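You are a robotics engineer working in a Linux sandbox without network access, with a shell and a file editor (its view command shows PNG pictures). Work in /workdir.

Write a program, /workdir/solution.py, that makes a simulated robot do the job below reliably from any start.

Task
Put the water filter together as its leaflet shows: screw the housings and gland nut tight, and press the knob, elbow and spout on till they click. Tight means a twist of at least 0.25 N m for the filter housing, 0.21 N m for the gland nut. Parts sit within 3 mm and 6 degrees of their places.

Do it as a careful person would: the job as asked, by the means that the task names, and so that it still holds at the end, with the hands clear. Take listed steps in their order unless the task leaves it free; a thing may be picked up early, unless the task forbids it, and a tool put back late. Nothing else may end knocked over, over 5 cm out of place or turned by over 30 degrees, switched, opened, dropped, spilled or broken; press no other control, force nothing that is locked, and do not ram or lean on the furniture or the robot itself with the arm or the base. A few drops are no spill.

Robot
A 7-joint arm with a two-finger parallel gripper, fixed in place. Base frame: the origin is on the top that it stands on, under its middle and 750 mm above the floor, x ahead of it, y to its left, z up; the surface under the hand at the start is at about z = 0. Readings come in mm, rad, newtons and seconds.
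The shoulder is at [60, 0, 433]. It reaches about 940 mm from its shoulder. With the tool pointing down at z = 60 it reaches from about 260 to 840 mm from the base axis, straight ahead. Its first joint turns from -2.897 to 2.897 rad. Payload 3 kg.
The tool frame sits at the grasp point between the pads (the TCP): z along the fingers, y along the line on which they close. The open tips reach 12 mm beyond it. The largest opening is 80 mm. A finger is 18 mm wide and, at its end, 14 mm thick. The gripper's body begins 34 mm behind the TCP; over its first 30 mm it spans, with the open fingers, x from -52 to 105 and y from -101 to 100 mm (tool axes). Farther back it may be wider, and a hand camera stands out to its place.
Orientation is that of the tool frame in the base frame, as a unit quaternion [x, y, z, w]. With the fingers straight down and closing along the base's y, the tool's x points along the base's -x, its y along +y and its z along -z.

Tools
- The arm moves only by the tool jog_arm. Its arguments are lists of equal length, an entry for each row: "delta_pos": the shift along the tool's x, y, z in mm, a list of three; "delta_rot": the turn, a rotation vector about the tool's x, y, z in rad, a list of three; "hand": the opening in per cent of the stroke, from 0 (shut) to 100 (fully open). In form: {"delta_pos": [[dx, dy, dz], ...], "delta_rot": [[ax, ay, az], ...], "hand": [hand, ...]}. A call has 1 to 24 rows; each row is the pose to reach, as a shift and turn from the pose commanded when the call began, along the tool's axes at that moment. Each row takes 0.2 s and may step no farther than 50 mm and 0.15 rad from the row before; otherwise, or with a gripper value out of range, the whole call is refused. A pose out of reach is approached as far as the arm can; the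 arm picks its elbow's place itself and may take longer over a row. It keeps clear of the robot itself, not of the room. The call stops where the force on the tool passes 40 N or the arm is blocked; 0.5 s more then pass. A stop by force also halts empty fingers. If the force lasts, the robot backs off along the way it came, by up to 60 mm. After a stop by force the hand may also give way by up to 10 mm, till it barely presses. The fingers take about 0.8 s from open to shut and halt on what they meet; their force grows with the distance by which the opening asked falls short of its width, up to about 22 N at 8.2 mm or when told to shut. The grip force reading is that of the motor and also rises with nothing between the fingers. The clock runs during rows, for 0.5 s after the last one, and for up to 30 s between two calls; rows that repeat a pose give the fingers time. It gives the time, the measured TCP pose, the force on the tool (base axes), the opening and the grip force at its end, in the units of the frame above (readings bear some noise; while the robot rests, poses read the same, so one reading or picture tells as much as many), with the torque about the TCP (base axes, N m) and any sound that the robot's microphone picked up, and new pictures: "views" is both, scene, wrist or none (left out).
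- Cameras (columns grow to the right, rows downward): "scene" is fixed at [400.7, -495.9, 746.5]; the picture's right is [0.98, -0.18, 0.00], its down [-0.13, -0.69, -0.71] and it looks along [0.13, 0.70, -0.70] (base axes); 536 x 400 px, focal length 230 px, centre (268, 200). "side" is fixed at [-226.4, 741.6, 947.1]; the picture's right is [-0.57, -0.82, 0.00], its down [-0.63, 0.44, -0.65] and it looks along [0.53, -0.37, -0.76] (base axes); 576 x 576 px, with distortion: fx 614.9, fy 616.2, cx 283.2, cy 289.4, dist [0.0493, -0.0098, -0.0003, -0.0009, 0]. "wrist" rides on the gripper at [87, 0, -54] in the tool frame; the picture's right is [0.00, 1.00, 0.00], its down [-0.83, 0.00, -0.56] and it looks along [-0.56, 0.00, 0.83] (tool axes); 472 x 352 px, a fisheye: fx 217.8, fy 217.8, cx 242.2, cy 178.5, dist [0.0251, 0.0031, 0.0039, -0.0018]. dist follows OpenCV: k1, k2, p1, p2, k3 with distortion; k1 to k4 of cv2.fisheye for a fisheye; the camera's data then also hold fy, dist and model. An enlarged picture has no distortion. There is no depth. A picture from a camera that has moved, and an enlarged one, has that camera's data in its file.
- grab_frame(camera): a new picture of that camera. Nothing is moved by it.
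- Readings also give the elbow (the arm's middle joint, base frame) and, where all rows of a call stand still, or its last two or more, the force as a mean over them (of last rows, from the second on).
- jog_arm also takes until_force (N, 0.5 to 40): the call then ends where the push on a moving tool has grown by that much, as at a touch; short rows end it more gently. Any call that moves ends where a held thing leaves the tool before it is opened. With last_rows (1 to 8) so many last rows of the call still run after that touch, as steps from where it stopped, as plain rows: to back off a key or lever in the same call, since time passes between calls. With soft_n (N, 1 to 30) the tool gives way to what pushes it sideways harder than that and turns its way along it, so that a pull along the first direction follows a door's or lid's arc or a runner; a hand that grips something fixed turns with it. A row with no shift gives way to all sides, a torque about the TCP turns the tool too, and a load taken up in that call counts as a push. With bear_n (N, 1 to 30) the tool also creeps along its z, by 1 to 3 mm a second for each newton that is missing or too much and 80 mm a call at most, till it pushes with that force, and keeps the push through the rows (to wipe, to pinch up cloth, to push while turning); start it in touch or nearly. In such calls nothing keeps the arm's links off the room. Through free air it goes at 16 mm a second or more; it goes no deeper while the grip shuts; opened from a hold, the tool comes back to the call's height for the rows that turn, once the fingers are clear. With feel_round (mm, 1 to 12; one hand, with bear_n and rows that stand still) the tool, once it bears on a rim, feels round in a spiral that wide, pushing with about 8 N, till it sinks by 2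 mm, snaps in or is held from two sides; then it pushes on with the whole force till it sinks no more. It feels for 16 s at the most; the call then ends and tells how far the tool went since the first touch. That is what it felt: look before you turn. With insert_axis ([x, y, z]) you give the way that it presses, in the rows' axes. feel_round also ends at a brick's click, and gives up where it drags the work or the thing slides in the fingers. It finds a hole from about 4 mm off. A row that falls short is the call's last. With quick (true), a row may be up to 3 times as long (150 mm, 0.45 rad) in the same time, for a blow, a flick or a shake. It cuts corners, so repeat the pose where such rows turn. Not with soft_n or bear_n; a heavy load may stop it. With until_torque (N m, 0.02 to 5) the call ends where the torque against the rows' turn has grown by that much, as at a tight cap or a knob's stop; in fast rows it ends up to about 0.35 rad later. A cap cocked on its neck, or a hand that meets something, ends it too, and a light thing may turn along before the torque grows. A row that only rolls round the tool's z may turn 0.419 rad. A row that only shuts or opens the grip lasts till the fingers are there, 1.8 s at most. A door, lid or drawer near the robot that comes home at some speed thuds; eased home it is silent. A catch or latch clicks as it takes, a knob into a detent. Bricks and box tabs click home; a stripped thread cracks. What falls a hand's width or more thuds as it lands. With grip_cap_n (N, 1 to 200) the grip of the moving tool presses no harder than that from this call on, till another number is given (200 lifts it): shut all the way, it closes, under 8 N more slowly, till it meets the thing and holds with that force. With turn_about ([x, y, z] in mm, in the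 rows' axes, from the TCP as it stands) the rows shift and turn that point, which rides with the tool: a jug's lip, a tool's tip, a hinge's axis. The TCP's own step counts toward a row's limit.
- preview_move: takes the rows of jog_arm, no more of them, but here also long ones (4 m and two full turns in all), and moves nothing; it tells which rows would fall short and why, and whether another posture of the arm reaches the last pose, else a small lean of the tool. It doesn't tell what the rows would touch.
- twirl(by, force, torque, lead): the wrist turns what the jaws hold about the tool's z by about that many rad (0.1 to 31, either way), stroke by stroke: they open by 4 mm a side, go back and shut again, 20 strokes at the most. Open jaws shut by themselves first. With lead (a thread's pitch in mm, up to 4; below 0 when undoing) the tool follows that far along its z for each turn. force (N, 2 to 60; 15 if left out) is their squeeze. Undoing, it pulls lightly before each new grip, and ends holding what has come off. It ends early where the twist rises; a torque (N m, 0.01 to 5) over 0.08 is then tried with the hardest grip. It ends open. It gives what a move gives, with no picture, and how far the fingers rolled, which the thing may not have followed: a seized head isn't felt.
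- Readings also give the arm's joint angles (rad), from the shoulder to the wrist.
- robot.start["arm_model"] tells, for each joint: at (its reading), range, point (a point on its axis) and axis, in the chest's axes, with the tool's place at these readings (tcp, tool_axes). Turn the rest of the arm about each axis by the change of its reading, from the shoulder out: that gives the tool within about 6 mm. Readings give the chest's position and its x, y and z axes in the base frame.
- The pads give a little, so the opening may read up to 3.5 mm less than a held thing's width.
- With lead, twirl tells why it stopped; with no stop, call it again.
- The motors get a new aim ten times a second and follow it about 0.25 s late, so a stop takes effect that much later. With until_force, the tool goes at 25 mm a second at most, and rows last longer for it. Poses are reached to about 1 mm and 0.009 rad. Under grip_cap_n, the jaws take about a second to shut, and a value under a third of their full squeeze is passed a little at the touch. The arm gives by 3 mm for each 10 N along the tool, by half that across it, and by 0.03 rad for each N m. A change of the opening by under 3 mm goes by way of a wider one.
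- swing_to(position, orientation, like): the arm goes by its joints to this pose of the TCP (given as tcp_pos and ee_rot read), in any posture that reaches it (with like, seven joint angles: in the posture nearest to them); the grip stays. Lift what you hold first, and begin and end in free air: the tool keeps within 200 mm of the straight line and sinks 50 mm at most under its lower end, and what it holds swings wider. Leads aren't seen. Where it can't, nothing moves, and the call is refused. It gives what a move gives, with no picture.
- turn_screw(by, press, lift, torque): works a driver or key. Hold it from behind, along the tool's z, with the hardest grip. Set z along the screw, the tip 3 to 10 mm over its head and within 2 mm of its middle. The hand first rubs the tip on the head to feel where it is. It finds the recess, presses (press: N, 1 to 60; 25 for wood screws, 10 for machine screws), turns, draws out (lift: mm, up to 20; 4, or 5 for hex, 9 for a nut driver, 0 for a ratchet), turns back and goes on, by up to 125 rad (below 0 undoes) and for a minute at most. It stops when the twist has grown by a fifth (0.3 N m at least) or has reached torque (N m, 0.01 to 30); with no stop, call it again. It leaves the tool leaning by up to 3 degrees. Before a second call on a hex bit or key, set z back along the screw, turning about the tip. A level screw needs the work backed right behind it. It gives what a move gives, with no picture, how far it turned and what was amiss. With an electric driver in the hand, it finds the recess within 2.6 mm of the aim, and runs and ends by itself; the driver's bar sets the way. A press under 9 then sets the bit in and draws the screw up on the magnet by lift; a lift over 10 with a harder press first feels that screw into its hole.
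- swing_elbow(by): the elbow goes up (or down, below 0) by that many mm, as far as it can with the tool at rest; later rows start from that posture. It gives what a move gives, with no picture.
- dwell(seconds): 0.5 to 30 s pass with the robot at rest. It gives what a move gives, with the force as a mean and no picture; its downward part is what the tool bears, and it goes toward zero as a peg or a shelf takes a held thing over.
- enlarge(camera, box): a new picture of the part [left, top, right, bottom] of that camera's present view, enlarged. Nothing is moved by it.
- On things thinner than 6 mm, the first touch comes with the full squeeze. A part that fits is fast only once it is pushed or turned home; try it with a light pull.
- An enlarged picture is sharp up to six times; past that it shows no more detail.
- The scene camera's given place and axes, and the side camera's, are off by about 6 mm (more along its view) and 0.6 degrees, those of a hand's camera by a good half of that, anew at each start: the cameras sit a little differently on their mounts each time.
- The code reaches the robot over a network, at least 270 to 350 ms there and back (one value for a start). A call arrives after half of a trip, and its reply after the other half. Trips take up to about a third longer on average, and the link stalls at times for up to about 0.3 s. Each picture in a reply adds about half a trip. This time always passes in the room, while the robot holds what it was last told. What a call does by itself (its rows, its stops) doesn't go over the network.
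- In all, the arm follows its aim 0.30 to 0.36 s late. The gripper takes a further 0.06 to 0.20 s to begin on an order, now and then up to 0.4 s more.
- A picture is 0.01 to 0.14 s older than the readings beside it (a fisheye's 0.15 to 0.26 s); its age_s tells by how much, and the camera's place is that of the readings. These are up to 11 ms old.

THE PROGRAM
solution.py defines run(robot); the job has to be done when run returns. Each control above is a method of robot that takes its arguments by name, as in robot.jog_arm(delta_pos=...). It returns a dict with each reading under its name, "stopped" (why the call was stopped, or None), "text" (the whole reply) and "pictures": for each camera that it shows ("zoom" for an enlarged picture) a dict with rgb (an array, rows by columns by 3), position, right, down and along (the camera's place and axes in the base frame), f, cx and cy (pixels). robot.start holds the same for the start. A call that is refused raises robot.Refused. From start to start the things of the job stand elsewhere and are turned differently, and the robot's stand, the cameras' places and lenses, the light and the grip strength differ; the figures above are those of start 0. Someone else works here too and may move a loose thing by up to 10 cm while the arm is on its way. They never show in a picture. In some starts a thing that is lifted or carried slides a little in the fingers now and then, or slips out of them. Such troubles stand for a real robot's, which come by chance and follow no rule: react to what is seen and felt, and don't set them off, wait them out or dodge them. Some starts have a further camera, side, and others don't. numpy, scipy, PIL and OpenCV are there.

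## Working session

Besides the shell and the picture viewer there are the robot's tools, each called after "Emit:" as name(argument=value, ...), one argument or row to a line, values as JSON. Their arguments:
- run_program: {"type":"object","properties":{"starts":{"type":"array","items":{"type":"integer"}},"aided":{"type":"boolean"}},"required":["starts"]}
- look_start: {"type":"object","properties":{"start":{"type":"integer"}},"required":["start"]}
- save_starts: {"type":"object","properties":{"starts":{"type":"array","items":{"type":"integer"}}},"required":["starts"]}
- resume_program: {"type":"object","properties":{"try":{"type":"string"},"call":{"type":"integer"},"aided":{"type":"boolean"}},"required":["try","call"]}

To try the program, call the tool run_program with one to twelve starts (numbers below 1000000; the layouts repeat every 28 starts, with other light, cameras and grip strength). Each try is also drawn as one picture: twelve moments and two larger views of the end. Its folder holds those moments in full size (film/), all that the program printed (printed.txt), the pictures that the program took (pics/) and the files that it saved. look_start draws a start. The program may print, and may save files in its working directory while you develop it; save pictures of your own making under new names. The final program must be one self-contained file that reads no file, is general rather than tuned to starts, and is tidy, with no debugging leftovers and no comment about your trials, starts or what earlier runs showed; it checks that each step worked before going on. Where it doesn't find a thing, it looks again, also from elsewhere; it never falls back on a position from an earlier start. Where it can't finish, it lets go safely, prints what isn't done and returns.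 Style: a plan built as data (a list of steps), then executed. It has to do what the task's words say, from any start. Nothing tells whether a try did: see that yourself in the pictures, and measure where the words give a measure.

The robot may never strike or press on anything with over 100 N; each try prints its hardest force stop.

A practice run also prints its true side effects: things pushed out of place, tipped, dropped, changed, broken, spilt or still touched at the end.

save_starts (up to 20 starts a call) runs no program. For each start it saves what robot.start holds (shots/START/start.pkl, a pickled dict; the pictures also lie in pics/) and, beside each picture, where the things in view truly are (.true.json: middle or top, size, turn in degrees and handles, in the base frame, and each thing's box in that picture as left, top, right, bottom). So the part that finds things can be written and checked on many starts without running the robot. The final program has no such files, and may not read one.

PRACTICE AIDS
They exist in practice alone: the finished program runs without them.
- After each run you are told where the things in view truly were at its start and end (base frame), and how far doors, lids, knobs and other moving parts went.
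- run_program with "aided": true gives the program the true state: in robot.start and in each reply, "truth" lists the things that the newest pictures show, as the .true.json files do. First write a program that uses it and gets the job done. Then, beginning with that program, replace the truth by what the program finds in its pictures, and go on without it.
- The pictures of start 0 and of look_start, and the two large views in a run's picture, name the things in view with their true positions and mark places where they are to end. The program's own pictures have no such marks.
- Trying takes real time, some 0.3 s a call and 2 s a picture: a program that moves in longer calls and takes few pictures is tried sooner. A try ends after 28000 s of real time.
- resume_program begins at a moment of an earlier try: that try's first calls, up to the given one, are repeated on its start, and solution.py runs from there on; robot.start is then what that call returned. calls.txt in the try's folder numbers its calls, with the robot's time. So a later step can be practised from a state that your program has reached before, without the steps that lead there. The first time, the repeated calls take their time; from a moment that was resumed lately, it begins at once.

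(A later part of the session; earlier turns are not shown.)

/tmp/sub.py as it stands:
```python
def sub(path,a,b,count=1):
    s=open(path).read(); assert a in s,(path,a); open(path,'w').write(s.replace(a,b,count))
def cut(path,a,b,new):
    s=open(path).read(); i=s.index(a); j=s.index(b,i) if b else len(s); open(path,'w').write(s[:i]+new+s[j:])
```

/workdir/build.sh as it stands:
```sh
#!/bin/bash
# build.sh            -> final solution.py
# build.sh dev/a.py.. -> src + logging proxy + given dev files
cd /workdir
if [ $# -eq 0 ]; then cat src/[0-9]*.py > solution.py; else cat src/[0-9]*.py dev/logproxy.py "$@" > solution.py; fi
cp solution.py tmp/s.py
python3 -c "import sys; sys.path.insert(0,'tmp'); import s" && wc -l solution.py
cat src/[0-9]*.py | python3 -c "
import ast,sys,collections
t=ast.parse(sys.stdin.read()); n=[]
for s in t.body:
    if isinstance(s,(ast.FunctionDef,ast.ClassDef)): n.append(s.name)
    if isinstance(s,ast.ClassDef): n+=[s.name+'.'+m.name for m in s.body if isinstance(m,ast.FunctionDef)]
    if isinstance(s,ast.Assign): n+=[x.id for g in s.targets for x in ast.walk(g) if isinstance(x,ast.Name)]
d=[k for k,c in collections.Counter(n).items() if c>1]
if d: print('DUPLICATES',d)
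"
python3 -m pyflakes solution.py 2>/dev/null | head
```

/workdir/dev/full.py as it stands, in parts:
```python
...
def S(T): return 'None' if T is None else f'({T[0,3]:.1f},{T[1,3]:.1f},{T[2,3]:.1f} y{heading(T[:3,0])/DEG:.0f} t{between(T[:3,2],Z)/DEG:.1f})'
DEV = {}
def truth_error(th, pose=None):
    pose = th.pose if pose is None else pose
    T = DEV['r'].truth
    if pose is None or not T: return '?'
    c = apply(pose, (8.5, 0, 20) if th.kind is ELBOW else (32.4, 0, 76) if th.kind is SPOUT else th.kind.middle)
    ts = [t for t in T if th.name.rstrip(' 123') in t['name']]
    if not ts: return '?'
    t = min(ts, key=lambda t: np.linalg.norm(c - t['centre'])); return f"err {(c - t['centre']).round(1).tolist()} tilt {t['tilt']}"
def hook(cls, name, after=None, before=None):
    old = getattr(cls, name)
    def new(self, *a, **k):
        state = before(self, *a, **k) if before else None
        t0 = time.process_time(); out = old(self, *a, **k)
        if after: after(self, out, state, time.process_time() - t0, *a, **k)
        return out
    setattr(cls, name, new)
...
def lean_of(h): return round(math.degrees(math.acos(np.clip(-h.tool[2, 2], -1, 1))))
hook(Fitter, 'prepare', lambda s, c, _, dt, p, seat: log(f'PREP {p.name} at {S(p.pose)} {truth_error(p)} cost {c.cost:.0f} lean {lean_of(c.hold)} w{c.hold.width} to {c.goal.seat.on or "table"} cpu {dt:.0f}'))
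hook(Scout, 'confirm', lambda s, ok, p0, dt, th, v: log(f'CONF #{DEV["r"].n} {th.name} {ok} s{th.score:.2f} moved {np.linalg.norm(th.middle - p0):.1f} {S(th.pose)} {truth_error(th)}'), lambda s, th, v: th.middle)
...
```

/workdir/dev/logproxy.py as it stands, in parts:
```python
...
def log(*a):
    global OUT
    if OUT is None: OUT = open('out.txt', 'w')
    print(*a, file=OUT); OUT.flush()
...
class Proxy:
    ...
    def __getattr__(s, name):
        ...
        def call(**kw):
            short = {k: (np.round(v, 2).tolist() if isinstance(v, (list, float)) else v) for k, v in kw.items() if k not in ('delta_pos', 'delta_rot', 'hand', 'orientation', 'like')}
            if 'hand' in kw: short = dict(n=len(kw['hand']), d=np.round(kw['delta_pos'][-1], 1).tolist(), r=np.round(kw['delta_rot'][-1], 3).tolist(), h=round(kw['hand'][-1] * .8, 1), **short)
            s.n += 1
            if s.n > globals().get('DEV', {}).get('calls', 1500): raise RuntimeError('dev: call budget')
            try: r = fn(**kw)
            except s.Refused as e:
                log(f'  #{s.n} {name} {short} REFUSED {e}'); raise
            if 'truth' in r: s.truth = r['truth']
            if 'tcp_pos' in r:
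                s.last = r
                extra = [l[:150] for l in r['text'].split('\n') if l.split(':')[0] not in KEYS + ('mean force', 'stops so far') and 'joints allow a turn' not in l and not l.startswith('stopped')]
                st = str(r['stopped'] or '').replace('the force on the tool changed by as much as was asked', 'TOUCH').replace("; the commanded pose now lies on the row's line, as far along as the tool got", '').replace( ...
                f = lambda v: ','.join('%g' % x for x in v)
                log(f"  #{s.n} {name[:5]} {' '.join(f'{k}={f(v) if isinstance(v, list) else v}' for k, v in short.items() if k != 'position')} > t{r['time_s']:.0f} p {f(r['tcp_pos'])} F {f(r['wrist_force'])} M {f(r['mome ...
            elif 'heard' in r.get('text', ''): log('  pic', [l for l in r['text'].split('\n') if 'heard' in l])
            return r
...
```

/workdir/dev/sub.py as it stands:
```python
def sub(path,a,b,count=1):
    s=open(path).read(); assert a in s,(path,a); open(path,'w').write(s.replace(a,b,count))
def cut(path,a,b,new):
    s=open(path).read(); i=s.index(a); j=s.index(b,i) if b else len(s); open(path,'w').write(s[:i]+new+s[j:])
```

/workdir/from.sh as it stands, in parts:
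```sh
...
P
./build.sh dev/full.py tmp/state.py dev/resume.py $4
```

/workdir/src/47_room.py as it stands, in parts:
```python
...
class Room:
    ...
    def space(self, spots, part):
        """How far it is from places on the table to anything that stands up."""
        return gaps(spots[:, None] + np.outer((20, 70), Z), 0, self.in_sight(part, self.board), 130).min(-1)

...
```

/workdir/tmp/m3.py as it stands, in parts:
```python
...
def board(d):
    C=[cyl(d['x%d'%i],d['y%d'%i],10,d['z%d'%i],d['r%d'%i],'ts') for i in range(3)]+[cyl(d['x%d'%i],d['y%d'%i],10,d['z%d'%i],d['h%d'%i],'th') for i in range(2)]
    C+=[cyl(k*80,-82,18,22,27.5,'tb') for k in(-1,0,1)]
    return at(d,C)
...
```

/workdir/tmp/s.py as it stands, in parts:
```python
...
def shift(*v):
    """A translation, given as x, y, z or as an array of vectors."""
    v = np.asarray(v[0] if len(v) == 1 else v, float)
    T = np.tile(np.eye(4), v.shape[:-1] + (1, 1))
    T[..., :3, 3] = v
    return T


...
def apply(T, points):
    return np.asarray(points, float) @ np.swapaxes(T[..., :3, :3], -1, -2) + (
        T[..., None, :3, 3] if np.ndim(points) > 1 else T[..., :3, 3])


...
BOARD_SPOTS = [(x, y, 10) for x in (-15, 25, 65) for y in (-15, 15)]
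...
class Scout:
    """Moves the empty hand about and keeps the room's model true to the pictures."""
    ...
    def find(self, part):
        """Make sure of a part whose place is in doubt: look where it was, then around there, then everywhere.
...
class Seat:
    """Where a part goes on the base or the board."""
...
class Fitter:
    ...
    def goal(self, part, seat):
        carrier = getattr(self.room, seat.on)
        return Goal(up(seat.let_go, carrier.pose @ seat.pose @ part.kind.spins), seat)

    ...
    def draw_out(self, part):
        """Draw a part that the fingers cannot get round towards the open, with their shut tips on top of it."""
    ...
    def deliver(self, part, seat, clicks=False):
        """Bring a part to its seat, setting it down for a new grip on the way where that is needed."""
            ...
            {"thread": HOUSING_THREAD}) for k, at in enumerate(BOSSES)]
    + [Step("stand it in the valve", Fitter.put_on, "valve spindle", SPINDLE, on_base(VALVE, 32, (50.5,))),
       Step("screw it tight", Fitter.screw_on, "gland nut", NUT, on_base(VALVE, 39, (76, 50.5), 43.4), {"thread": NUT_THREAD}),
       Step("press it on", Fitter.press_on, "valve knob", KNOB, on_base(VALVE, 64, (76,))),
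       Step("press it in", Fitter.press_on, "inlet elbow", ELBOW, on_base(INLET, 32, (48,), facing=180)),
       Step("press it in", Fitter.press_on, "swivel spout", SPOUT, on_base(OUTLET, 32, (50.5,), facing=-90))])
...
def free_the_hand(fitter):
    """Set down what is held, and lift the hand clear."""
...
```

```bash
cd /workdir && python3 - <<'E'
import sys; sys.path.insert(0,'dev')
from sub import sub
sub('dev/full.py', """lambda s, c, _, dt, p, seat: log(f'PREP {p.name} at {S(p.pose)} {truth_error(p)} cost {c.cost:.0f} lean {lean_of(c.hold)} w{c.hold.width} to {c.goal.seat.on or "table"} cpu {dt:.0f}'))""",
"""lambda s, c, _, dt, p, seat: log(f'PREP {p.name} at {S(p.pose)} {truth_error(p)} ' + (f'cost {c.cost:.0f} lean {lean_of(c.hold)} w{c.hold.width} to {c.goal.seat.on or "table"}' if c else 'NONE') + f' cpu {dt:.0f}'))
hook(Fitter, 'draw_out', lambda s, o, p0, dt, p: log(f'DRAW #{DEV["r"].n} {p.name} from {S(p0)} to {S(p.pose)} {truth_error(p)} cpu {dt:.0f}'), lambda s, p: p.pose)""")
sub('dev/logproxy.py', "get('calls', 1500)", "get('calls', 1100)")
E
cat > dev/tests.py <<'E'


# ======== DEV: forced tests
_take_stock = Scout.take_stock
def take_stock(self):
    _take_stock(self)
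    f, p0 = DEV['f'], np.array(DEV['r'].start['tcp_pos'])
    by = {p.name: p for p in f.room.parts}
    if np.linalg.norm(p0 - (478.2, 82.0, 313.4)) < 1.5:
        DEV['only'] = ['spindle', 'nut', 'knob']; DEV['calls'] = 500
        for name in ('valve spindle', 'valve knob', 'gland nut', 'inlet elbow'):
            DEV['step'] = name; log('TEST drag', name)
            try:
                self.find(by[name]); f.draw_out(by[name]); self.find(by[name])
                log('TEST after', S(by[name].pose), truth_error(by[name]))
            except (Trouble, f.arm.robot.Refused) as e:
                log('PRINT test', e); free_the_hand(f)
    if np.linalg.norm(p0 - (458.4, 21.8, 305.5)) < 1.5:
        DEV['only'] = ['spindle', 'nut', 'knob']; DEV['calls'] = 700
        for name, at in (('gland nut', 25), ('valve knob', -25)):
            part = by[name]; DEV['step'] = name; log('TEST flip', name); f.shunned, f.rested = [], []
            try:
                spots = apply(f.room.board.pose, BOARD_SPOTS); k = np.argmax(f.room.space(spots, part))
                f.deliver(part, Seat("board", shift(*BOARD_SPOTS[k]) @ part.kind.end_for_end))
                log('TEST after', S(part.pose), truth_error(part)); part.score = 0.0
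            except (Trouble, f.arm.robot.Refused) as e:
                log('PRINT test', e); free_the_hand(f)
Scout.take_stock = take_stock
E
grep -n "BOARD_SPOTS\|PEDESTALS\|end_for_end" src/*.py | head -20; sed -n '/def space/,/def handiness/p' src/47_room.py
```

```text
src/30_parts.py:43:        self.spins, self.end_for_end = headings(36 if self.symmetric else 1), about(self.middle, turn(X, math.pi))
src/30_parts.py:169:BOARD_SPOTS = [(x, y, 10) for x in (-15, 25, 65) for y in (-15, 15)]
src/30_parts.py:170:PEDESTALS = [(*at, 21) for at in RING_STANDS]      # on which the hand can lean far over a small part
src/47_room.py:103:            poses += [pose @ thing.kind.end_for_end for pose in poses if thing.kind.symmetric and pose[2, 2] < 0.5]
src/47_room.py:112:            found = max(found, self.settle(thing, found[1] @ thing.kind.end_for_end, views),
src/80_fitter.py:56:        spots = np.array(spots + list(apply(room.board.pose, BOARD_SPOTS)))
src/80_fitter.py:59:            spots = np.concatenate([spots, apply(room.board.pose, PEDESTALS)])
src/80_fitter.py:70:        ways_up = [np.eye(4)] + [part.kind.end_for_end] * (part.kind in FACES)
    def space(self, spots, part):
        """How far it is from places on the table to anything that stands up."""
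        return gaps(spots[:, None] + np.outer((20, 70), Z), 0, self.in_sight(part, self.board), 130).min(-1)

    def handiness(self, spots, part):
```

```bash
cd /workdir && ./build.sh dev/full.py dev/tests.py
```

```text
2219 solution.py
```

Emit:
run_program(
  starts=[12,8,30,34,38,44,52,141,60,79,39,42],
  aided=true,
)

```text
start 12: the program ran to its end; ended at 590 s after 262 calls; force stops 0; side effects: none; picture: runs/047_start12/film.png
truly, at the start (base frame, mm): seal ring middle [227.0, 121.0, 20.0], turned -91.0 degrees; white cartridge middle [363.0, 490.0, 43.0], turned 5.0 degrees; seal ring middle [225.0, 41.0, 20.0], turned -91.0 degrees; black cartridge middle [10.0, 481.0, 43.0], turned 140.0 degrees; seal ring middle [224.0, -39.0, 20.0], turned -91.0 degrees; orange cartridge middle [163.0, 708.0, 43.0], turned 89.0 degrees; valve spindle middle [410.0, -113.0, 22.0], turned -118.0 degrees; filter housing middle [189.0, 798.0, 60.0], turned 76.0 degrees; filter housing middle [376.0, 714.0, 60.0], turned -127.0 degrees; filter housing middle [107.0, 502.0, 60.0], turned -71.0 degrees; gland nut middle [340.0, -116.0, 7.0], turned -111.0 degrees; valve knob middle [480.0, 114.0, 10.0], turned -85.0 degrees; swivel spout middle [389.0, -4.0, 86.0], turned 179.0 degrees; inlet elbow middle [257.0, -126.0, 8.0], turned -95.0 degrees; filter parts board middle [308.0, 39.0, 22.0], turned -91.0 degrees; water filter leaflet middle [549.0, 423.0, 133.0], turned -97.0 degrees
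truly, at the end (base frame, mm): seal ring middle [227.0, 121.0, 20.0], turned -91.0 degrees; white cartridge middle [363.0, 490.0, 43.0], turned 5.0 degrees; seal ring middle [225.0, 41.0, 20.0], turned -91.0 degrees; black cartridge middle [10.0, 481.0, 43.0], turned 140.0 degrees; seal ring middle [224.0, -39.0, 20.0], turned -91.0 degrees; orange cartridge middle [163.0, 708.0, 43.0], turned 89.0 degrees; valve spindle middle [240.0, 219.0, 54.0], turned 40.0 degrees; filter housing middle [189.0, 798.0, 60.0], turned 76.0 degrees; filter housing middle [376.0, 714.0, 60.0], turned -127.0 degrees; filter housing middle [107.0, 502.0, 60.0], turned -71.0 degrees; gland nut middle [240.0, 219.0, 46.0], turned -56.0 degrees; valve knob middle [240.0, 219.0, 73.0], turned -164.0 degrees; swivel spout middle [389.0, -4.0, 86.0], turned 179.0 degrees; inlet elbow middle [254.0, -126.0, 8.0], turned -96.0 degrees; filter base middle [265.0, 359.0, 32.0], turned -90.0 degrees; filter parts board middle [308.0, 39.0, 22.0], turned -91.0 degrees

start 8: the program ran to its end; ended at 1204 s after 517 calls; force stops 0; side effects: none; picture: runs/047_start8/film.png
truly, at the start (base frame, mm): seal ring middle [113.0, -188.0, 20.0], turned -86.0 degrees; white cartridge middle [71.0, 562.0, 43.0], turned 60.0 degrees; seal ring middle [118.0, -268.0, 20.0], turned -86.0 degrees; black cartridge middle [87.0, 367.0, 43.0], turned -144.0 degrees; seal ring middle [123.0, -348.0, 20.0], turned -86.0 degrees; orange cartridge middle [434.0, 353.0, 43.0], turned -131.0 degrees; valve spindle middle [172.0, -287.0, 32.0], turned 177.0 degrees; filter housing middle [463.0, 451.0, 60.0], turned -51.0 degrees; filter housing middle [386.0, 173.0, 60.0], turned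 65.0 degrees; filter housing middle [251.0, 355.0, 60.0], turned 99.0 degrees; gland nut middle [388.0, -60.0, 7.0], turned 51.0 degrees; valve knob middle [479.0, -253.0, 10.0], turned 8.0 degrees; swivel spout middle [286.0, -299.0, 86.0], turned -176.0 degrees; inlet elbow middle [378.0, 87.0, 8.0], turned -1.0 degrees; water filter leaflet middle [540.0, 81.0, 133.0], turned -90.0 degrees; filter base middle [265.0, 110.0, 32.0], turned -90.0 degrees
truly, at the end (base frame, mm): seal ring middle [113.0, -188.0, 20.0], turned -86.0 degrees; white cartridge middle [71.0, 562.0, 43.0], turned 60.0 degrees; seal ring middle [119.0, -268.0, 20.0], turned -86.0 degrees; black cartridge middle [87.0, 367.0, 43.0], turned -144.0 degrees; seal ring middle [124.0, -348.0, 20.0], turned -86.0 degrees; orange cartridge middle [434.0, 353.0, 43.0], turned -131.0 degrees; valve spindle middle [239.0, -31.0, 54.0], turned -115.0 degrees; filter housing middle [463.0, 451.0, 60.0], turned -51.0 degrees; filter housing middle [386.0, 173.0, 60.0], turned 65.0 degrees; filter housing middle [251.0, 355.0, 60.0], turned 99.0 degrees; gland nut middle [240.0, -31.0, 46.0], turned 23.0 degrees; valve knob middle [239.0, -31.0, 73.0], turned -92.0 degrees; swivel spout middle [286.0, -299.0, 86.0], turned -176.0 degrees; inlet elbow middle [378.0, 87.0, 8.0], turned -1.0 degrees; filter base middle [265.0, 109.0, 32.0], turned -90.0 degrees; filter parts board middle [201.0, -263.0, 22.0], turned -86.0 degrees

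start 30: the program ran to its end; ended at 1566 s after 570 calls; force stops 0; side effects: none; picture: runs/047_start30/film.png
truly, at the start (base frame, mm): seal ring middle [21.0, -290.0, 20.0], turned -135.0 degrees; white cartridge middle [383.0, 195.0, 43.0], turned 107.0 degrees; seal ring middle [-35.0, -346.0, 20.0], turned -135.0 degrees; black cartridge middle [532.0, 146.0, 43.0], turned 135.0 degrees; seal ring middle [-92.0, -403.0, 20.0], turned -135.0 degrees; orange cartridge middle [507.0, -35.0, 43.0], turned -126.0 degrees; valve spindle middle [0.0, -409.0, 32.0], turned 112.0 degrees; filter housing middle [212.0, 71.0, 60.0], turned 129.0 degrees; filter housing middle [471.0, 213.0, 60.0], turned 39.0 degrees; filter housing middle [406.0, -154.0, 60.0], turned -179.0 degrees; gland nut middle [-80.0, -284.0, 7.0], turned 87.0 degrees; valve knob middle [-211.0, -359.0, 10.0], turned 94.0 degrees; swivel spout middle [52.0, -493.0, 86.0], turned 135.0 degrees; inlet elbow middle [192.0, -466.0, 8.0], turned -106.0 degrees; water filter leaflet middle [444.0, -365.0, 133.0], turned -137.0 degrees; filter base middle [230.0, -145.0, 32.0], turned -135.0 degrees
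truly, at the end (base frame, mm): seal ring middle [184.0, -189.0, 34.0], turned -130.0 degrees; white cartridge middle [302.0, -75.0, 91.0], turned 32.0 degrees; seal ring middle [302.0, -74.0, 34.0], turned -125.0 degrees; black cartridge middle [244.0, -132.0, 91.0], turned -141.0 degrees; seal ring middle [243.0, -132.0, 34.0], turned -156.0 degrees; orange cartridge middle [185.0, -190.0, 91.0], turned -41.0 degrees; valve spindle middle [112.0, -224.0, 54.0], turned 85.0 degrees; filter housing middle [185.0, -189.0, 96.0], turned 36.0 degrees; filter housing middle [302.0, -74.0, 96.0], turned -54.0 degrees; filter housing middle [243.0, -132.0, 96.0], turned 178.0 degrees; gland nut middle [112.0, -224.0, 46.0], turned 148.0 degrees; valve knob middle [112.0, -224.0, 73.0], turned 46.0 degrees; swivel spout middle [129.0, -241.0, 109.0], turned -134.0 degrees; inlet elbow middle [352.0, -25.0, 52.0], turned -135.0 degrees; filter base middle [230.0, -144.0, 32.0], turned -135.0 degrees; filter parts board middle [23.0, -405.0, 22.0], turned -135.0 degrees

start 34: the program ran to its end; ended at 1635 s after 644 calls; force stops 0; side effects: none; picture: runs/047_start34/film.png
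truly, at the start (base frame, mm): seal ring middle [92.0, -219.0, 20.0], turned -135.0 degrees; white cartridge middle [431.0, 287.0, 43.0], turned -115.0 degrees; seal ring middle [35.0, -276.0, 20.0], turned -135.0 degrees; black cartridge middle [228.0, 139.0, 43.0], turned 3.0 degrees; seal ring middle [-21.0, -332.0, 20.0], turned -135.0 degrees; orange cartridge middle [537.0, 17.0, 43.0], turned 27.0 degrees; valve spindle middle [180.0, -320.0, 32.0], turned -156.0 degrees; filter housing middle [602.0, 211.0, 60.0], turned 138.0 degrees; filter housing middle [785.0, 85.0, 60.0], turned -156.0 degrees; filter housing middle [528.0, 141.0, 60.0], turned 140.0 degrees; gland nut middle [-5.0, -183.0, 7.0], turned 73.0 degrees; valve knob middle [-150.0, -196.0, 10.0], turned -156.0 degrees; swivel spout middle [122.0, -422.0, 86.0], turned 135.0 degrees; inlet elbow middle [-42.0, -446.0, 8.0], turned -58.0 degrees; water filter leaflet middle [424.0, -337.0, 133.0], turned -134.0 degrees
truly, at the end (base frame, mm): seal ring middle [312.0, -61.0, 34.0], turned -105.0 degrees; white cartridge middle [371.0, -2.0, 91.0], turned -73.0 degrees; seal ring middle [370.0, -2.0, 34.0], turned -77.0 degrees; black cartridge middle [313.0, -61.0, 91.0], turned -22.0 degrees; seal ring middle [255.0, -119.0, 34.0], turned -105.0 degrees; orange cartridge middle [255.0, -119.0, 91.0], turned 133.0 degrees; valve spindle middle [183.0, -154.0, 54.0], turned 157.0 degrees; filter housing middle [255.0, -119.0, 96.0], turned 108.0 degrees; filter housing middle [371.0, -3.0, 96.0], turned 102.0 degrees; filter housing middle [313.0, -61.0, 96.0], turned 47.0 degrees; gland nut middle [183.0, -154.0, 46.0], turned 77.0 degrees; valve knob middle [183.0, -154.0, 73.0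], turned -82.0 degrees; swivel spout middle [200.0, -171.0, 109.0], turned -135.0 degrees; inlet elbow middle [420.0, 48.0, 52.0], turned -134.0 degrees; filter base middle [300.0, -73.0, 32.0], turned -135.0 degrees; water filter leaflet middle [424.0, -337.0, 133.0], turned -134.0 degrees
white cartridge: the white cartridge slipped out of the fingers

start 38: the program ran to its end; ended at 1935 s after 811 calls; force stops 0; side effects: none; picture: runs/047_start38/film.png
truly, at the start (base frame, mm): seal ring middle [27.0, -286.0, 20.0], turned -140.0 degrees; white cartridge middle [570.0, -115.0, 43.0], turned 93.0 degrees; seal ring middle [-34.0, -337.0, 20.0], turned -140.0 degrees; black cartridge middle [291.0, 242.0, 43.0], turned -70.0 degrees; seal ring middle [-96.0, -388.0, 20.0], turned -140.0 degrees; orange cartridge middle [461.0, 9.0, 43.0], turned -138.0 degrees; valve spindle middle [80.0, -400.0, 32.0], turned -86.0 degrees; filter housing middle [294.0, -250.0, 60.0], turned -100.0 degrees; filter housing middle [220.0, 111.0, 60.0], turned -145.0 degrees; filter housing middle [597.0, -10.0, 60.0], turned 9.0 degrees; gland nut middle [168.0, -390.0, 14.0], turned -60.0 degrees; valve knob middle [-198.0, -337.0, 10.0], turned -70.0 degrees; swivel spout middle [38.0, -491.0, 86.0], turned 130.0 degrees; inlet elbow middle [-79.0, -492.0, 12.0], turned -170.0 degrees; filter parts board middle [18.0, -401.0, 22.0], turned -140.0 degrees; water filter leaflet middle [428.0, -356.0, 133.0], turned -132.0 degrees
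truly, at the end (base frame, mm): seal ring middle [183.0, -191.0, 34.0], turned -91.0 degrees; white cartridge middle [300.0, -76.0, 91.0], turned -32.0 degrees; seal ring middle [300.0, -76.0, 34.0], turned -115.0 degrees; black cartridge middle [241.0, -133.0, 91.0], turned -165.0 degrees; seal ring middle [241.0, -133.0, 34.0], turned 156.0 degrees; orange cartridge middle [183.0, -191.0, 91.0], turned -74.0 degrees; valve spindle middle [111.0, -226.0, 54.0], turned -132.0 degrees; filter housing middle [242.0, -133.0, 96.0], turned -108.0 degrees; filter housing middle [183.0, -191.0, 96.0], turned 172.0 degrees; filter housing middle [300.0, -75.0, 96.0], turned -64.0 degrees; gland nut middle [111.0, -225.0, 46.0], turned -15.0 degrees; valve knob middle [111.0, -226.0, 73.0], turned -25.0 degrees; swivel spout middle [127.0, -243.0, 109.0], turned -134.0 degrees; inlet elbow middle [350.0, -26.0, 52.0], turned -136.0 degrees; filter base middle [229.0, -146.0, 32.0], turned -135.0 degrees; filter parts board middle [18.0, -401.0, 22.0], turned -140.0 degrees
gland nut: the gland nut slipped out of the fingers

start 44: the program ran to its end; ended at 1433 s after 540 calls; force stops 1, the hardest at 40 N; side effects: none; picture: runs/047_start44/film.png
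truly, at the start (base frame, mm): seal ring middle [235.0, -68.0, 20.0], turned -139.0 degrees; white cartridge middle [726.0, 217.0, 43.0], turned 148.0 degrees; seal ring middle [175.0, -120.0, 20.0], turned -139.0 degrees; black cartridge middle [627.0, 233.0, 43.0], turned 143.0 degrees; seal ring middle [115.0, -173.0, 20.0], turned -139.0 degrees; orange cartridge middle [599.0, 64.0, 43.0], turned -60.0 degrees; valve spindle middle [288.0, -106.0, 32.0], turned 12.0 degrees; filter housing middle [447.0, 257.0, 60.0], turned -43.0 degrees; filter housing middle [779.0, 146.0, 60.0], turned 55.0 degrees; filter housing middle [850.0, 265.0, 60.0], turned 171.0 degrees; gland nut middle [246.0, -144.0, 17.0], turned -64.0 degrees; valve knob middle [175.0, -320.0, 14.0], turned -65.0 degrees; swivel spout middle [252.0, -272.0, 86.0], turned 131.0 degrees; inlet elbow middle [380.0, -289.0, 8.0], turned -36.0 degrees; water filter leaflet middle [643.0, -136.0, 133.0], turned -140.0 degrees; filter parts board middle [229.0, -182.0, 22.0], turned -139.0 degrees
truly, at the end (base frame, mm): seal ring middle [397.0, 23.0, 34.0], turned -46.0 degrees; white cartridge middle [513.0, 139.0, 91.0], turned 152.0 degrees; seal ring middle [513.0, 139.0, 34.0], turned -146.0 degrees; black cartridge middle [455.0, 82.0, 91.0], turned 148.0 degrees; seal ring middle [455.0, 81.0, 34.0], turned -55.0 degrees; orange cartridge middle [397.0, 24.0, 91.0], turned -67.0 degrees; valve spindle middle [324.0, -12.0, 54.0], turned 34.0 degrees; filter housing middle [396.0, 23.0, 96.0], turned -86.0 degrees; filter housing middle [513.0, 139.0, 96.0], turned 53.0 degrees; filter housing middle [455.0, 81.0, 96.0], turned -132.0 degrees; gland nut middle [324.0, -12.0, 46.0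], turned -61.0 degrees; valve knob middle [324.0, -12.0, 73.0], turned 122.0 degrees; swivel spout middle [341.0, -29.0, 109.0], turned -134.0 degrees; inlet elbow middle [563.0, 189.0, 52.0], turned -136.0 degrees; filter base middle [442.0, 68.0, 32.0], turned -135.0 degrees; filter parts board middle [229.0, -182.0, 22.0], turned -139.0 degrees

start 52: the program ran to its end; ended at 1990 s after 758 calls; force stops 0; side effects: none; picture: runs/047_start52/film.png
truly, at the start (base frame, mm): seal ring middle [203.0, -322.0, 20.0], turned -93.0 degrees; white cartridge middle [371.0, 142.0, 43.0], turned -136.0 degrees; seal ring middle [199.0, -402.0, 20.0], turned -93.0 degrees; black cartridge middle [264.0, 231.0, 43.0], turned -136.0 degrees; seal ring middle [194.0, -482.0, 20.0], turned -93.0 degrees; orange cartridge middle [192.0, 218.0, 43.0], turned 159.0 degrees; valve spindle middle [366.0, -263.0, 7.0], turned 177.0 degrees; filter housing middle [382.0, 19.0, 60.0], turned 127.0 degrees; filter housing middle [382.0, 323.0, 60.0], turned -80.0 degrees; filter housing middle [127.0, 298.0, 60.0], turned 69.0 degrees; gland nut middle [313.0, -294.0, 17.0], turned 90.0 degrees; valve knob middle [361.0, -229.0, 10.0], turned -151.0 degrees; swivel spout middle [361.0, -453.0, 86.0], turned 177.0 degrees; inlet elbow middle [249.0, -543.0, 8.0], turned -162.0 degrees; water filter leaflet middle [545.0, 67.0, 133.0], turned -87.0 degrees; filter base middle [265.0, -40.0, 32.0], turned -90.0 degrees
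truly, at the end (base frame, mm): seal ring middle [265.0, -89.0, 34.0], turned -82.0 degrees; white cartridge middle [268.0, 74.0, 91.0], turned -147.0 degrees; seal ring middle [268.0, 75.0, 34.0], turned -78.0 degrees; black cartridge middle [267.0, -8.0, 91.0], turned -147.0 degrees; seal ring middle [266.0, -8.0, 34.0], turned -111.0 degrees; orange cartridge middle [265.0, -90.0, 91.0], turned 38.0 degrees; valve spindle middle [237.0, -166.0, 54.0], turned -93.0 degrees; filter housing middle [265.0, -90.0, 96.0], turned 147.0 degrees; filter housing middle [266.0, -8.0, 96.0], turned -89.0 degrees; filter housing middle [268.0, 74.0, 96.0], turned 1.0 degrees; gland nut middle [238.0, -165.0, 46.0], turned 74.0 degrees; valve knob middle [237.0, -166.0, 73.0], turned 138.0 degrees; swivel spout middle [261.0, -165.0, 109.0], turned -91.0 degrees; inlet elbow middle [269.0, 145.0, 52.0], turned -91.0 degrees; filter base middle [266.0, -26.0, 32.0], turned -91.0 degrees; filter parts board middle [280.0, -406.0, 22.0], turned -93.0 degrees
seal ring 1: the seal ring 1 slipped out of the fingers
inlet elbow: the inlet elbow slipped out of the fingers

start 141: the program ran to its end; ended at 1806 s after 743 calls; force stops 0; side effects: none; picture: runs/047_start141/film.png
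truly, at the start (base frame, mm): seal ring middle [540.0, 170.0, 20.0], turned 0.0 degrees; white cartridge middle [220.0, 76.0, 43.0], turned -10.0 degrees; seal ring middle [620.0, 170.0, 20.0], turned 0.0 degrees; black cartridge middle [107.0, 340.0, 43.0], turned -126.0 degrees; seal ring middle [700.0, 170.0, 20.0], turned 0.0 degrees; orange cartridge middle [377.0, 315.0, 43.0], turned -53.0 degrees; valve spindle middle [570.0, 75.0, 22.0], turned -100.0 degrees; filter housing middle [-133.0, 342.0, 60.0], turned 51.0 degrees; filter housing middle [252.0, 341.0, 60.0], turned 157.0 degrees; filter housing middle [46.0, 450.0, 60.0], turned -91.0 degrees; gland nut middle [630.0, 469.0, 7.0], turned 119.0 degrees; valve knob middle [648.0, 417.0, 10.0], turned -173.0 degrees; swivel spout middle [662.0, 335.0, 86.0], turned -90.0 degrees; inlet elbow middle [750.0, 148.0, 11.0], turned 102.0 degrees; water filter leaflet middle [373.0, 507.0, 133.0], turned -4.0 degrees; filter base middle [290.0, 215.0, 32.0], turned 0.0 degrees
truly, at the end (base frame, mm): seal ring middle [275.0, 235.0, 34.0], turned -5.0 degrees; white cartridge middle [194.0, 235.0, 91.0], turned 11.0 degrees; seal ring middle [194.0, 235.0, 34.0], turned -40.0 degrees; black cartridge middle [275.0, 236.0, 91.0], turned -145.0 degrees; seal ring middle [358.0, 237.0, 34.0], turned 19.0 degrees; orange cartridge middle [358.0, 237.0, 91.0], turned -63.0 degrees; valve spindle middle [434.0, 212.0, 54.0], turned -101.0 degrees; filter housing middle [357.0, 237.0, 96.0], turned -119.0 degrees; filter housing middle [275.0, 236.0, 96.0], turned 130.0 degrees; filter housing middle [193.0, 235.0, 96.0], turned -119.0 degrees; gland nut middle [434.0, 212.0, 46.0], turned 67.0 degrees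; valve knob middle [434.0, 212.0, 73.0], turned -82.0 degrees; swivel spout middle [434.0, 236.0, 109.0], turned 1.0 degrees; inlet elbow middle [123.0, 235.0, 52.0], turned -1.0 degrees; filter base middle [293.0, 236.0, 32.0], turned 1.0 degrees; water filter leaflet middle [373.0, 507.0, 133.0], turned -4.0 degrees

start 60: the program ran to its end; ended at 1732 s after 652 calls; force stops 0; side effects: none; picture: runs/047_start60/film.png
truly, at the start (base frame, mm): seal ring middle [30.0, -253.0, 20.0], turned -124.0 degrees; white cartridge middle [524.0, -16.0, 43.0], turned 31.0 degrees; seal ring middle [-15.0, -319.0, 20.0], turned -124.0 degrees; black cartridge middle [351.0, 272.0, 43.0], turned -141.0 degrees; seal ring middle [-60.0, -385.0, 20.0], turned -124.0 degrees; orange cartridge middle [473.0, 94.0, 43.0], turned 124.0 degrees; valve spindle middle [297.0, -309.0, 22.0], turned 55.0 degrees; filter housing middle [212.0, 128.0, 60.0], turned -35.0 degrees; filter housing middle [635.0, 184.0, 60.0], turned -150.0 degrees; filter housing middle [533.0, 235.0, 60.0], turned -65.0 degrees; gland nut middle [28.0, -461.0, 17.0], turned 56.0 degrees; valve knob middle [-30.0, -446.0, 20.0], turned -38.0 degrees; swivel spout middle [98.0, -446.0, 86.0], turned 146.0 degrees; inlet elbow middle [115.0, -488.0, 13.0], turned 123.0 degrees; water filter leaflet middle [568.0, -215.0, 133.0], turned -131.0 degrees; filter base middle [301.0, -74.0, 32.0], turned -135.0 degrees
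truly, at the end (base frame, mm): seal ring middle [368.0, 2.0, 34.0], turned -107.0 degrees; white cartridge middle [368.0, 2.0, 91.0], turned 157.0 degrees; seal ring middle [312.0, -58.0, 34.0], turned -55.0 degrees; black cartridge middle [312.0, -57.0, 91.0], turned -87.0 degrees; seal ring middle [255.0, -117.0, 34.0], turned 16.0 degrees; orange cartridge middle [256.0, -116.0, 91.0], turned -160.0 degrees; valve spindle middle [184.0, -153.0, 54.0], turned -79.0 degrees; filter housing middle [312.0, -57.0, 96.0], turned -27.0 degrees; filter housing middle [256.0, -116.0, 96.0], turned -163.0 degrees; filter housing middle [369.0, 2.0, 96.0], turned -76.0 degrees; gland nut middle [184.0, -153.0, 46.0], turned 46.0 degrees; valve knob middle [184.0, -153.0, 73.0], turned 149.0 degrees; swivel spout middle [202.0, -170.0, 109.0], turned -134.0 degrees; inlet elbow middle [418.0, 53.0, 52.0], turned -134.0 degrees; filter base middle [300.0, -70.0, 32.0], turned -134.0 degrees; filter parts board middle [52.0, -367.0, 22.0], turned -124.0 degrees

start 79: the program ran to its end; ended at 1694 s after 645 calls; force stops 0; side effects: none; picture: runs/047_start79/film.png
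truly, at the start (base frame, mm): seal ring middle [21.0, -290.0, 20.0], turned -135.0 degrees; white cartridge middle [446.0, -16.0, 43.0], turned 124.0 degrees; seal ring middle [-35.0, -346.0, 20.0], turned -135.0 degrees; black cartridge middle [544.0, -7.0, 43.0], turned 10.0 degrees; seal ring middle [-92.0, -403.0, 20.0], turned -135.0 degrees; orange cartridge middle [397.0, 203.0, 43.0], turned -60.0 degrees; valve spindle middle [298.0, -279.0, 22.0], turned 48.0 degrees; filter housing middle [231.0, 135.0, 60.0], turned -35.0 degrees; filter housing middle [336.0, -201.0, 60.0], turned -87.0 degrees; filter housing middle [520.0, 78.0, 60.0], turned -17.0 degrees; gland nut middle [-171.0, -338.0, 7.0], turned -66.0 degrees; valve knob middle [186.0, -523.0, 10.0], turned -163.0 degrees; swivel spout middle [52.0, -493.0, 86.0], turned 135.0 degrees; inlet elbow middle [-6.0, -401.0, 18.0], turned 142.0 degrees; grow dome middle [600.0, 204.0, 19.0], turned -135.0 degrees; filler cap middle [679.0, 155.0, 8.0], turned -135.0 degrees
truly, at the end (base frame, mm): seal ring middle [184.0, -190.0, 34.0], turned -116.0 degrees; white cartridge middle [300.0, -74.0, 91.0], turned -142.0 degrees; seal ring middle [301.0, -75.0, 34.0], turned -66.0 degrees; black cartridge middle [242.0, -133.0, 91.0], turned -5.0 degrees; seal ring middle [242.0, -131.0, 34.0], turned 44.0 degrees; orange cartridge middle [184.0, -190.0, 91.0], turned -15.0 degrees; valve spindle middle [112.0, -225.0, 54.0], turned -10.0 degrees; filter housing middle [301.0, -75.0, 96.0], turned -103.0 degrees; filter housing middle [243.0, -132.0, 96.0], turned -80.0 degrees; filter housing middle [184.0, -190.0, 96.0], turned -39.0 degrees; gland nut middle [112.0, -225.0, 46.0], turned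 -98.0 degrees; valve knob middle [112.0, -225.0, 73.0], turned -148.0 degrees; swivel spout middle [129.0, -242.0, 109.0], turned -136.0 degrees; inlet elbow middle [350.0, -25.0, 52.0], turned -133.0 degrees; filter base middle [230.0, -145.0, 32.0], turned -135.0 degrees; filter parts board middle [20.0, -404.0, 22.0], turned -135.0 degrees

start 39: the program ran to its end; ended at 1722 s after 627 calls; force stops 1, the hardest at 40 N; side effects: none; picture: runs/047_start39/film.png
truly, at the start (base frame, mm): seal ring middle [46.0, -236.0, 20.0], turned -137.0 degrees; white cartridge middle [439.0, 98.0, 43.0], turned 13.0 degrees; seal ring middle [-13.0, -290.0, 20.0], turned -137.0 degrees; black cartridge middle [258.0, 65.0, 43.0], turned -16.0 degrees; seal ring middle [-71.0, -345.0, 20.0], turned -137.0 degrees; orange cartridge middle [260.0, 196.0, 43.0], turned -47.0 degrees; valve spindle middle [81.0, -595.0, 22.0], turned -164.0 degrees; filter housing middle [611.0, -96.0, 60.0], turned -47.0 degrees; filter housing middle [488.0, -57.0, 60.0], turned -15.0 degrees; filter housing middle [540.0, 126.0, 60.0], turned -147.0 degrees; gland nut middle [95.0, -330.0, 17.0], turned -61.0 degrees; valve knob middle [284.0, -241.0, 10.0], turned -18.0 degrees; swivel spout middle [69.0, -439.0, 86.0], turned 133.0 degrees; inlet elbow middle [-54.0, -481.0, 8.0], turned -77.0 degrees; water filter leaflet middle [438.0, -355.0, 133.0], turned -141.0 degrees; filter parts board middle [43.0, -350.0, 22.0], turned -137.0 degrees
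truly, at the end (base frame, mm): seal ring middle [334.0, -40.0, 34.0], turned -98.0 degrees; white cartridge middle [335.0, -40.0, 91.0], turned 17.0 degrees; seal ring middle [215.0, -154.0, 34.0], turned -117.0 degrees; black cartridge middle [275.0, -97.0, 91.0], turned -71.0 degrees; seal ring middle [275.0, -97.0, 34.0], turned 13.0 degrees; orange cartridge middle [215.0, -153.0, 91.0], turned -127.0 degrees; valve spindle middle [143.0, -187.0, 54.0], turned -3.0 degrees; filter housing middle [215.0, -153.0, 96.0], turned -12.0 degrees; filter housing middle [275.0, -97.0, 96.0], turned -38.0 degrees; filter housing middle [334.0, -40.0, 96.0], turned -177.0 degrees; gland nut middle [142.0, -186.0, 46.0], turned 112.0 degrees; valve knob middle [143.0, -187.0, 73.0], turned 86.0 degrees; swivel spout middle [159.0, -204.0, 109.0], turned -137.0 degrees; inlet elbow middle [385.0, 8.0, 52.0], turned -136.0 degrees; filter base middle [262.0, -109.0, 32.0], turned -137.0 degrees; filter parts board middle [44.0, -350.0, 22.0], turned -137.0 degrees
valve spindle: the valve spindle could not be carried to its place

start 42: the program ran to its end; ended at 2472 s after 1100 calls; force stops 1, the hardest at 40 N; side effects: none; picture: runs/047_start42/film.png
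truly, at the start (base frame, mm): seal ring middle [216.0, -186.0, 20.0], turned -93.0 degrees; white cartridge middle [322.0, 321.0, 43.0], turned -75.0 degrees; seal ring middle [212.0, -266.0, 20.0], turned -93.0 degrees; black cartridge middle [390.0, 120.0, 43.0], turned 26.0 degrees; seal ring middle [208.0, -346.0, 20.0], turned -93.0 degrees; orange cartridge middle [156.0, 340.0, 43.0], turned -66.0 degrees; valve spindle middle [43.0, -272.0, 22.0], turned -68.0 degrees; filter housing middle [241.0, 296.0, 60.0], turned 167.0 degrees; filter housing middle [451.0, 303.0, 60.0], turned 8.0 degrees; filter housing middle [369.0, 454.0, 60.0], turned 90.0 degrees; gland nut middle [463.0, -278.0, 7.0], turned 72.0 degrees; valve knob middle [542.0, -378.0, 10.0], turned -108.0 degrees; swivel spout middle [374.0, -317.0, 86.0], turned 177.0 degrees; inlet elbow middle [295.0, -226.0, 18.0], turned 90.0 degrees; filter parts board middle [294.0, -270.0, 22.0], turned -93.0 degrees; water filter leaflet middle [568.0, -5.0, 133.0], turned -85.0 degrees
truly, at the end (base frame, mm): seal ring middle [264.0, 77.0, 34.0], turned -51.0 degrees; white cartridge middle [264.0, 159.0, 91.0], turned -165.0 degrees; seal ring middle [264.0, 159.0, 34.0], turned -40.0 degrees; black cartridge middle [264.0, 77.0, 91.0], turned -57.0 degrees; seal ring middle [265.0, -5.0, 34.0], turned -131.0 degrees; orange cartridge middle [264.0, -5.0, 91.0], turned 24.0 degrees; valve spindle middle [238.0, -81.0, 54.0], turned 1.0 degrees; filter housing middle [264.0, -5.0, 96.0], turned 119.0 degrees; filter housing middle [264.0, 77.0, 96.0], turned 49.0 degrees; filter housing middle [264.0, 159.0, 96.0], turned 17.0 degrees; gland nut middle [238.0, -81.0, 46.0], turned -160.0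 degrees; valve knob middle [238.0, -81.0, 73.0], turned 62.0 degrees; swivel spout middle [374.0, -317.0, 86.0], turned 177.0 degrees; inlet elbow middle [437.0, 137.0, 8.0], turned 91.0 degrees; seedling plug middle [205.0, 734.0, 33.0], turned 4.0 degrees; seedling plug middle [205.0, 782.0, 33.0], turned -43.0 degrees
inlet elbow: the inlet elbow slipped out of the fingers
inlet elbow: there is no clear way for the arm
CRASH
```

```bash
cd /workdir && ./sum.sh 047
```

```text
start12: spT3 nuT2 knT2 | END t590 cpu 44 calls 209
      1 PRINT test the hand cannot get at the valve spindle
     final 14 seal ring[173.3, -39.4, -14.0]t0 white[-30.6, 99.4, -48.0]t0 seal ring[253.3, -42.1, -14.0]t0 black[-106.3, -253.6, -48.0]t0 seal ring[333.3, -43.7, -14.0]t0 orange[-414.1, -98.8, -48.0]t0 housing[-339.9, -72.1, -36.0]t0 housing[-254.5, 114.2, -36.0]t0 housing[-44.6, -156.5, -36.0]t0 spout[223.6, 12
start141: riT2 riT2 riT3 caT2 caT2 caT2 hoT3 hoT3 hoT3 spT3 nuT2 knT2 elT2 elT3 spT2 | END t1805 cpu 153 calls 570
     final 14 spout yaw 0 elbow yaw 358
start30: riT2 riT3 riT3 caT2 caT2 caT2 hoT3 hoT3 hoT3 spT2 nuT3 knT3 elT2 elT2 spT3 | END t1566 cpu 90 calls 469
     final 14 spout yaw 1 elbow yaw 0
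start34: riT3 riT2 riT2 caT3 caT2 caT3 hoT3 hoT3 hoT3 spT3 nuT2 knT3 elT3 spT2 | END t1635 cpu 78 calls 542
      1 PRINT white cartridge: the white cartridge slipped out of the fingers
     final 14 spout yaw 0 elbow yaw 1
start38: riT2 riT3 riT2 caT2 caT2 caT2 hoT3 hoT3 hoT3 spT2 nuT3 knT3 elT2 elT2 elT3 spT3 | END t1934 cpu 132 calls 599
      1 PRINT gland nut: the gland nut slipped out of the fingers
     final 14 spout yaw 1 elbow yaw 359
start39: riT2 riT2 riT2 caT3 caT3 caT3 hoT3 hoT3 hoT3 spT2 spT2 nuT2 knT3 elT2 spT2 | END t1722 cpu 87 calls 524
      1 PRINT valve spindle: the valve spindle could not be carried to its place
     final 14 spout yaw 0 elbow yaw 1
start42: riT2 riT2 riT2 caT2 caT2 caT2 hoT3 hoT3 hoT3 spT2 nuT3 knT2 elT2 elT3 | END t2471 cpu 224 calls 787
      1 PRINT inlet elbow: the inlet elbow slipped out of the fingers
      1 PRINT inlet elbow: there is no clear way for the arm
      1 CRASH Traceback (most recent call last):
     final 14 spout[236.8, 109.6, -23.0]t1 spout yaw 267 elbow[93.5, 173.2, -44.0]t90 elbow yaw 181
start44: riT3 riT2 riT2 caT2 caT2 caT2 hoT3 hoT3 hoT3 spT3 nuT2 knT3 elT2 spT3 | END t1433 cpu 74 calls 446
     final 14 spout yaw 1 elbow yaw 359
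start52: riT2 riT2 riT3 caT2 caT2 caT2 hoT3 hoT3 hoT3 spT2 spT2 nuT3 knT2 elT2 elT3 elT3 elT2 spT3 | END t1990 cpu 143 calls 628
      1 PRINT seal ring 1: the seal ring 1 slipped out of the fingers
      1 PRINT inlet elbow: the inlet elbow slipped out of the fingers
     final 14 spout yaw 0 elbow yaw 0
start60: riT3 riT3 riT2 caT2 caT2 caT2 hoT3 hoT3 hoT3 spT2 nuT2 knT2 elT2 elT3 elT2 spT2 | END t1731 cpu 93 calls 548
     final 14 spout yaw 0 elbow yaw 0
start79: riT2 riT2 riT2 caT2 caT3 caT2 hoT3 hoT3 hoT3 spT3 nuT3 knT3 elT2 elT3 elT3 elT3 spT2 | END t1694 cpu 101 calls 528
     final 14 spout yaw 359 elbow yaw 2
start8: nuT2 nuT2 nuF16 nuF16 nuT2 spT2 nuT2 knT3 | END t1204 cpu 96 calls 393
      1 PRINT test the gland nut would not go on
      1 PRINT test the valve knob could not be gripped
     final 14 seal ring[234.3, -152.0, -14.0]t0 white[-351.5, -196.4, -48.0]t0 seal ring[314.3, -145.8, -14.0]t0 black[-238.6, -179.8, -48.0]t0 seal ring[394.3, -140.5, -14.0]t0 orange[-307.7, 167.3, -48.0]t0 housing[-241.8, 196.0, -36.0]t0 housing[36.5, 119.8, -36.0]t0 housing[-145.1, -15.7, -36.0]t0 spout[268.8
```

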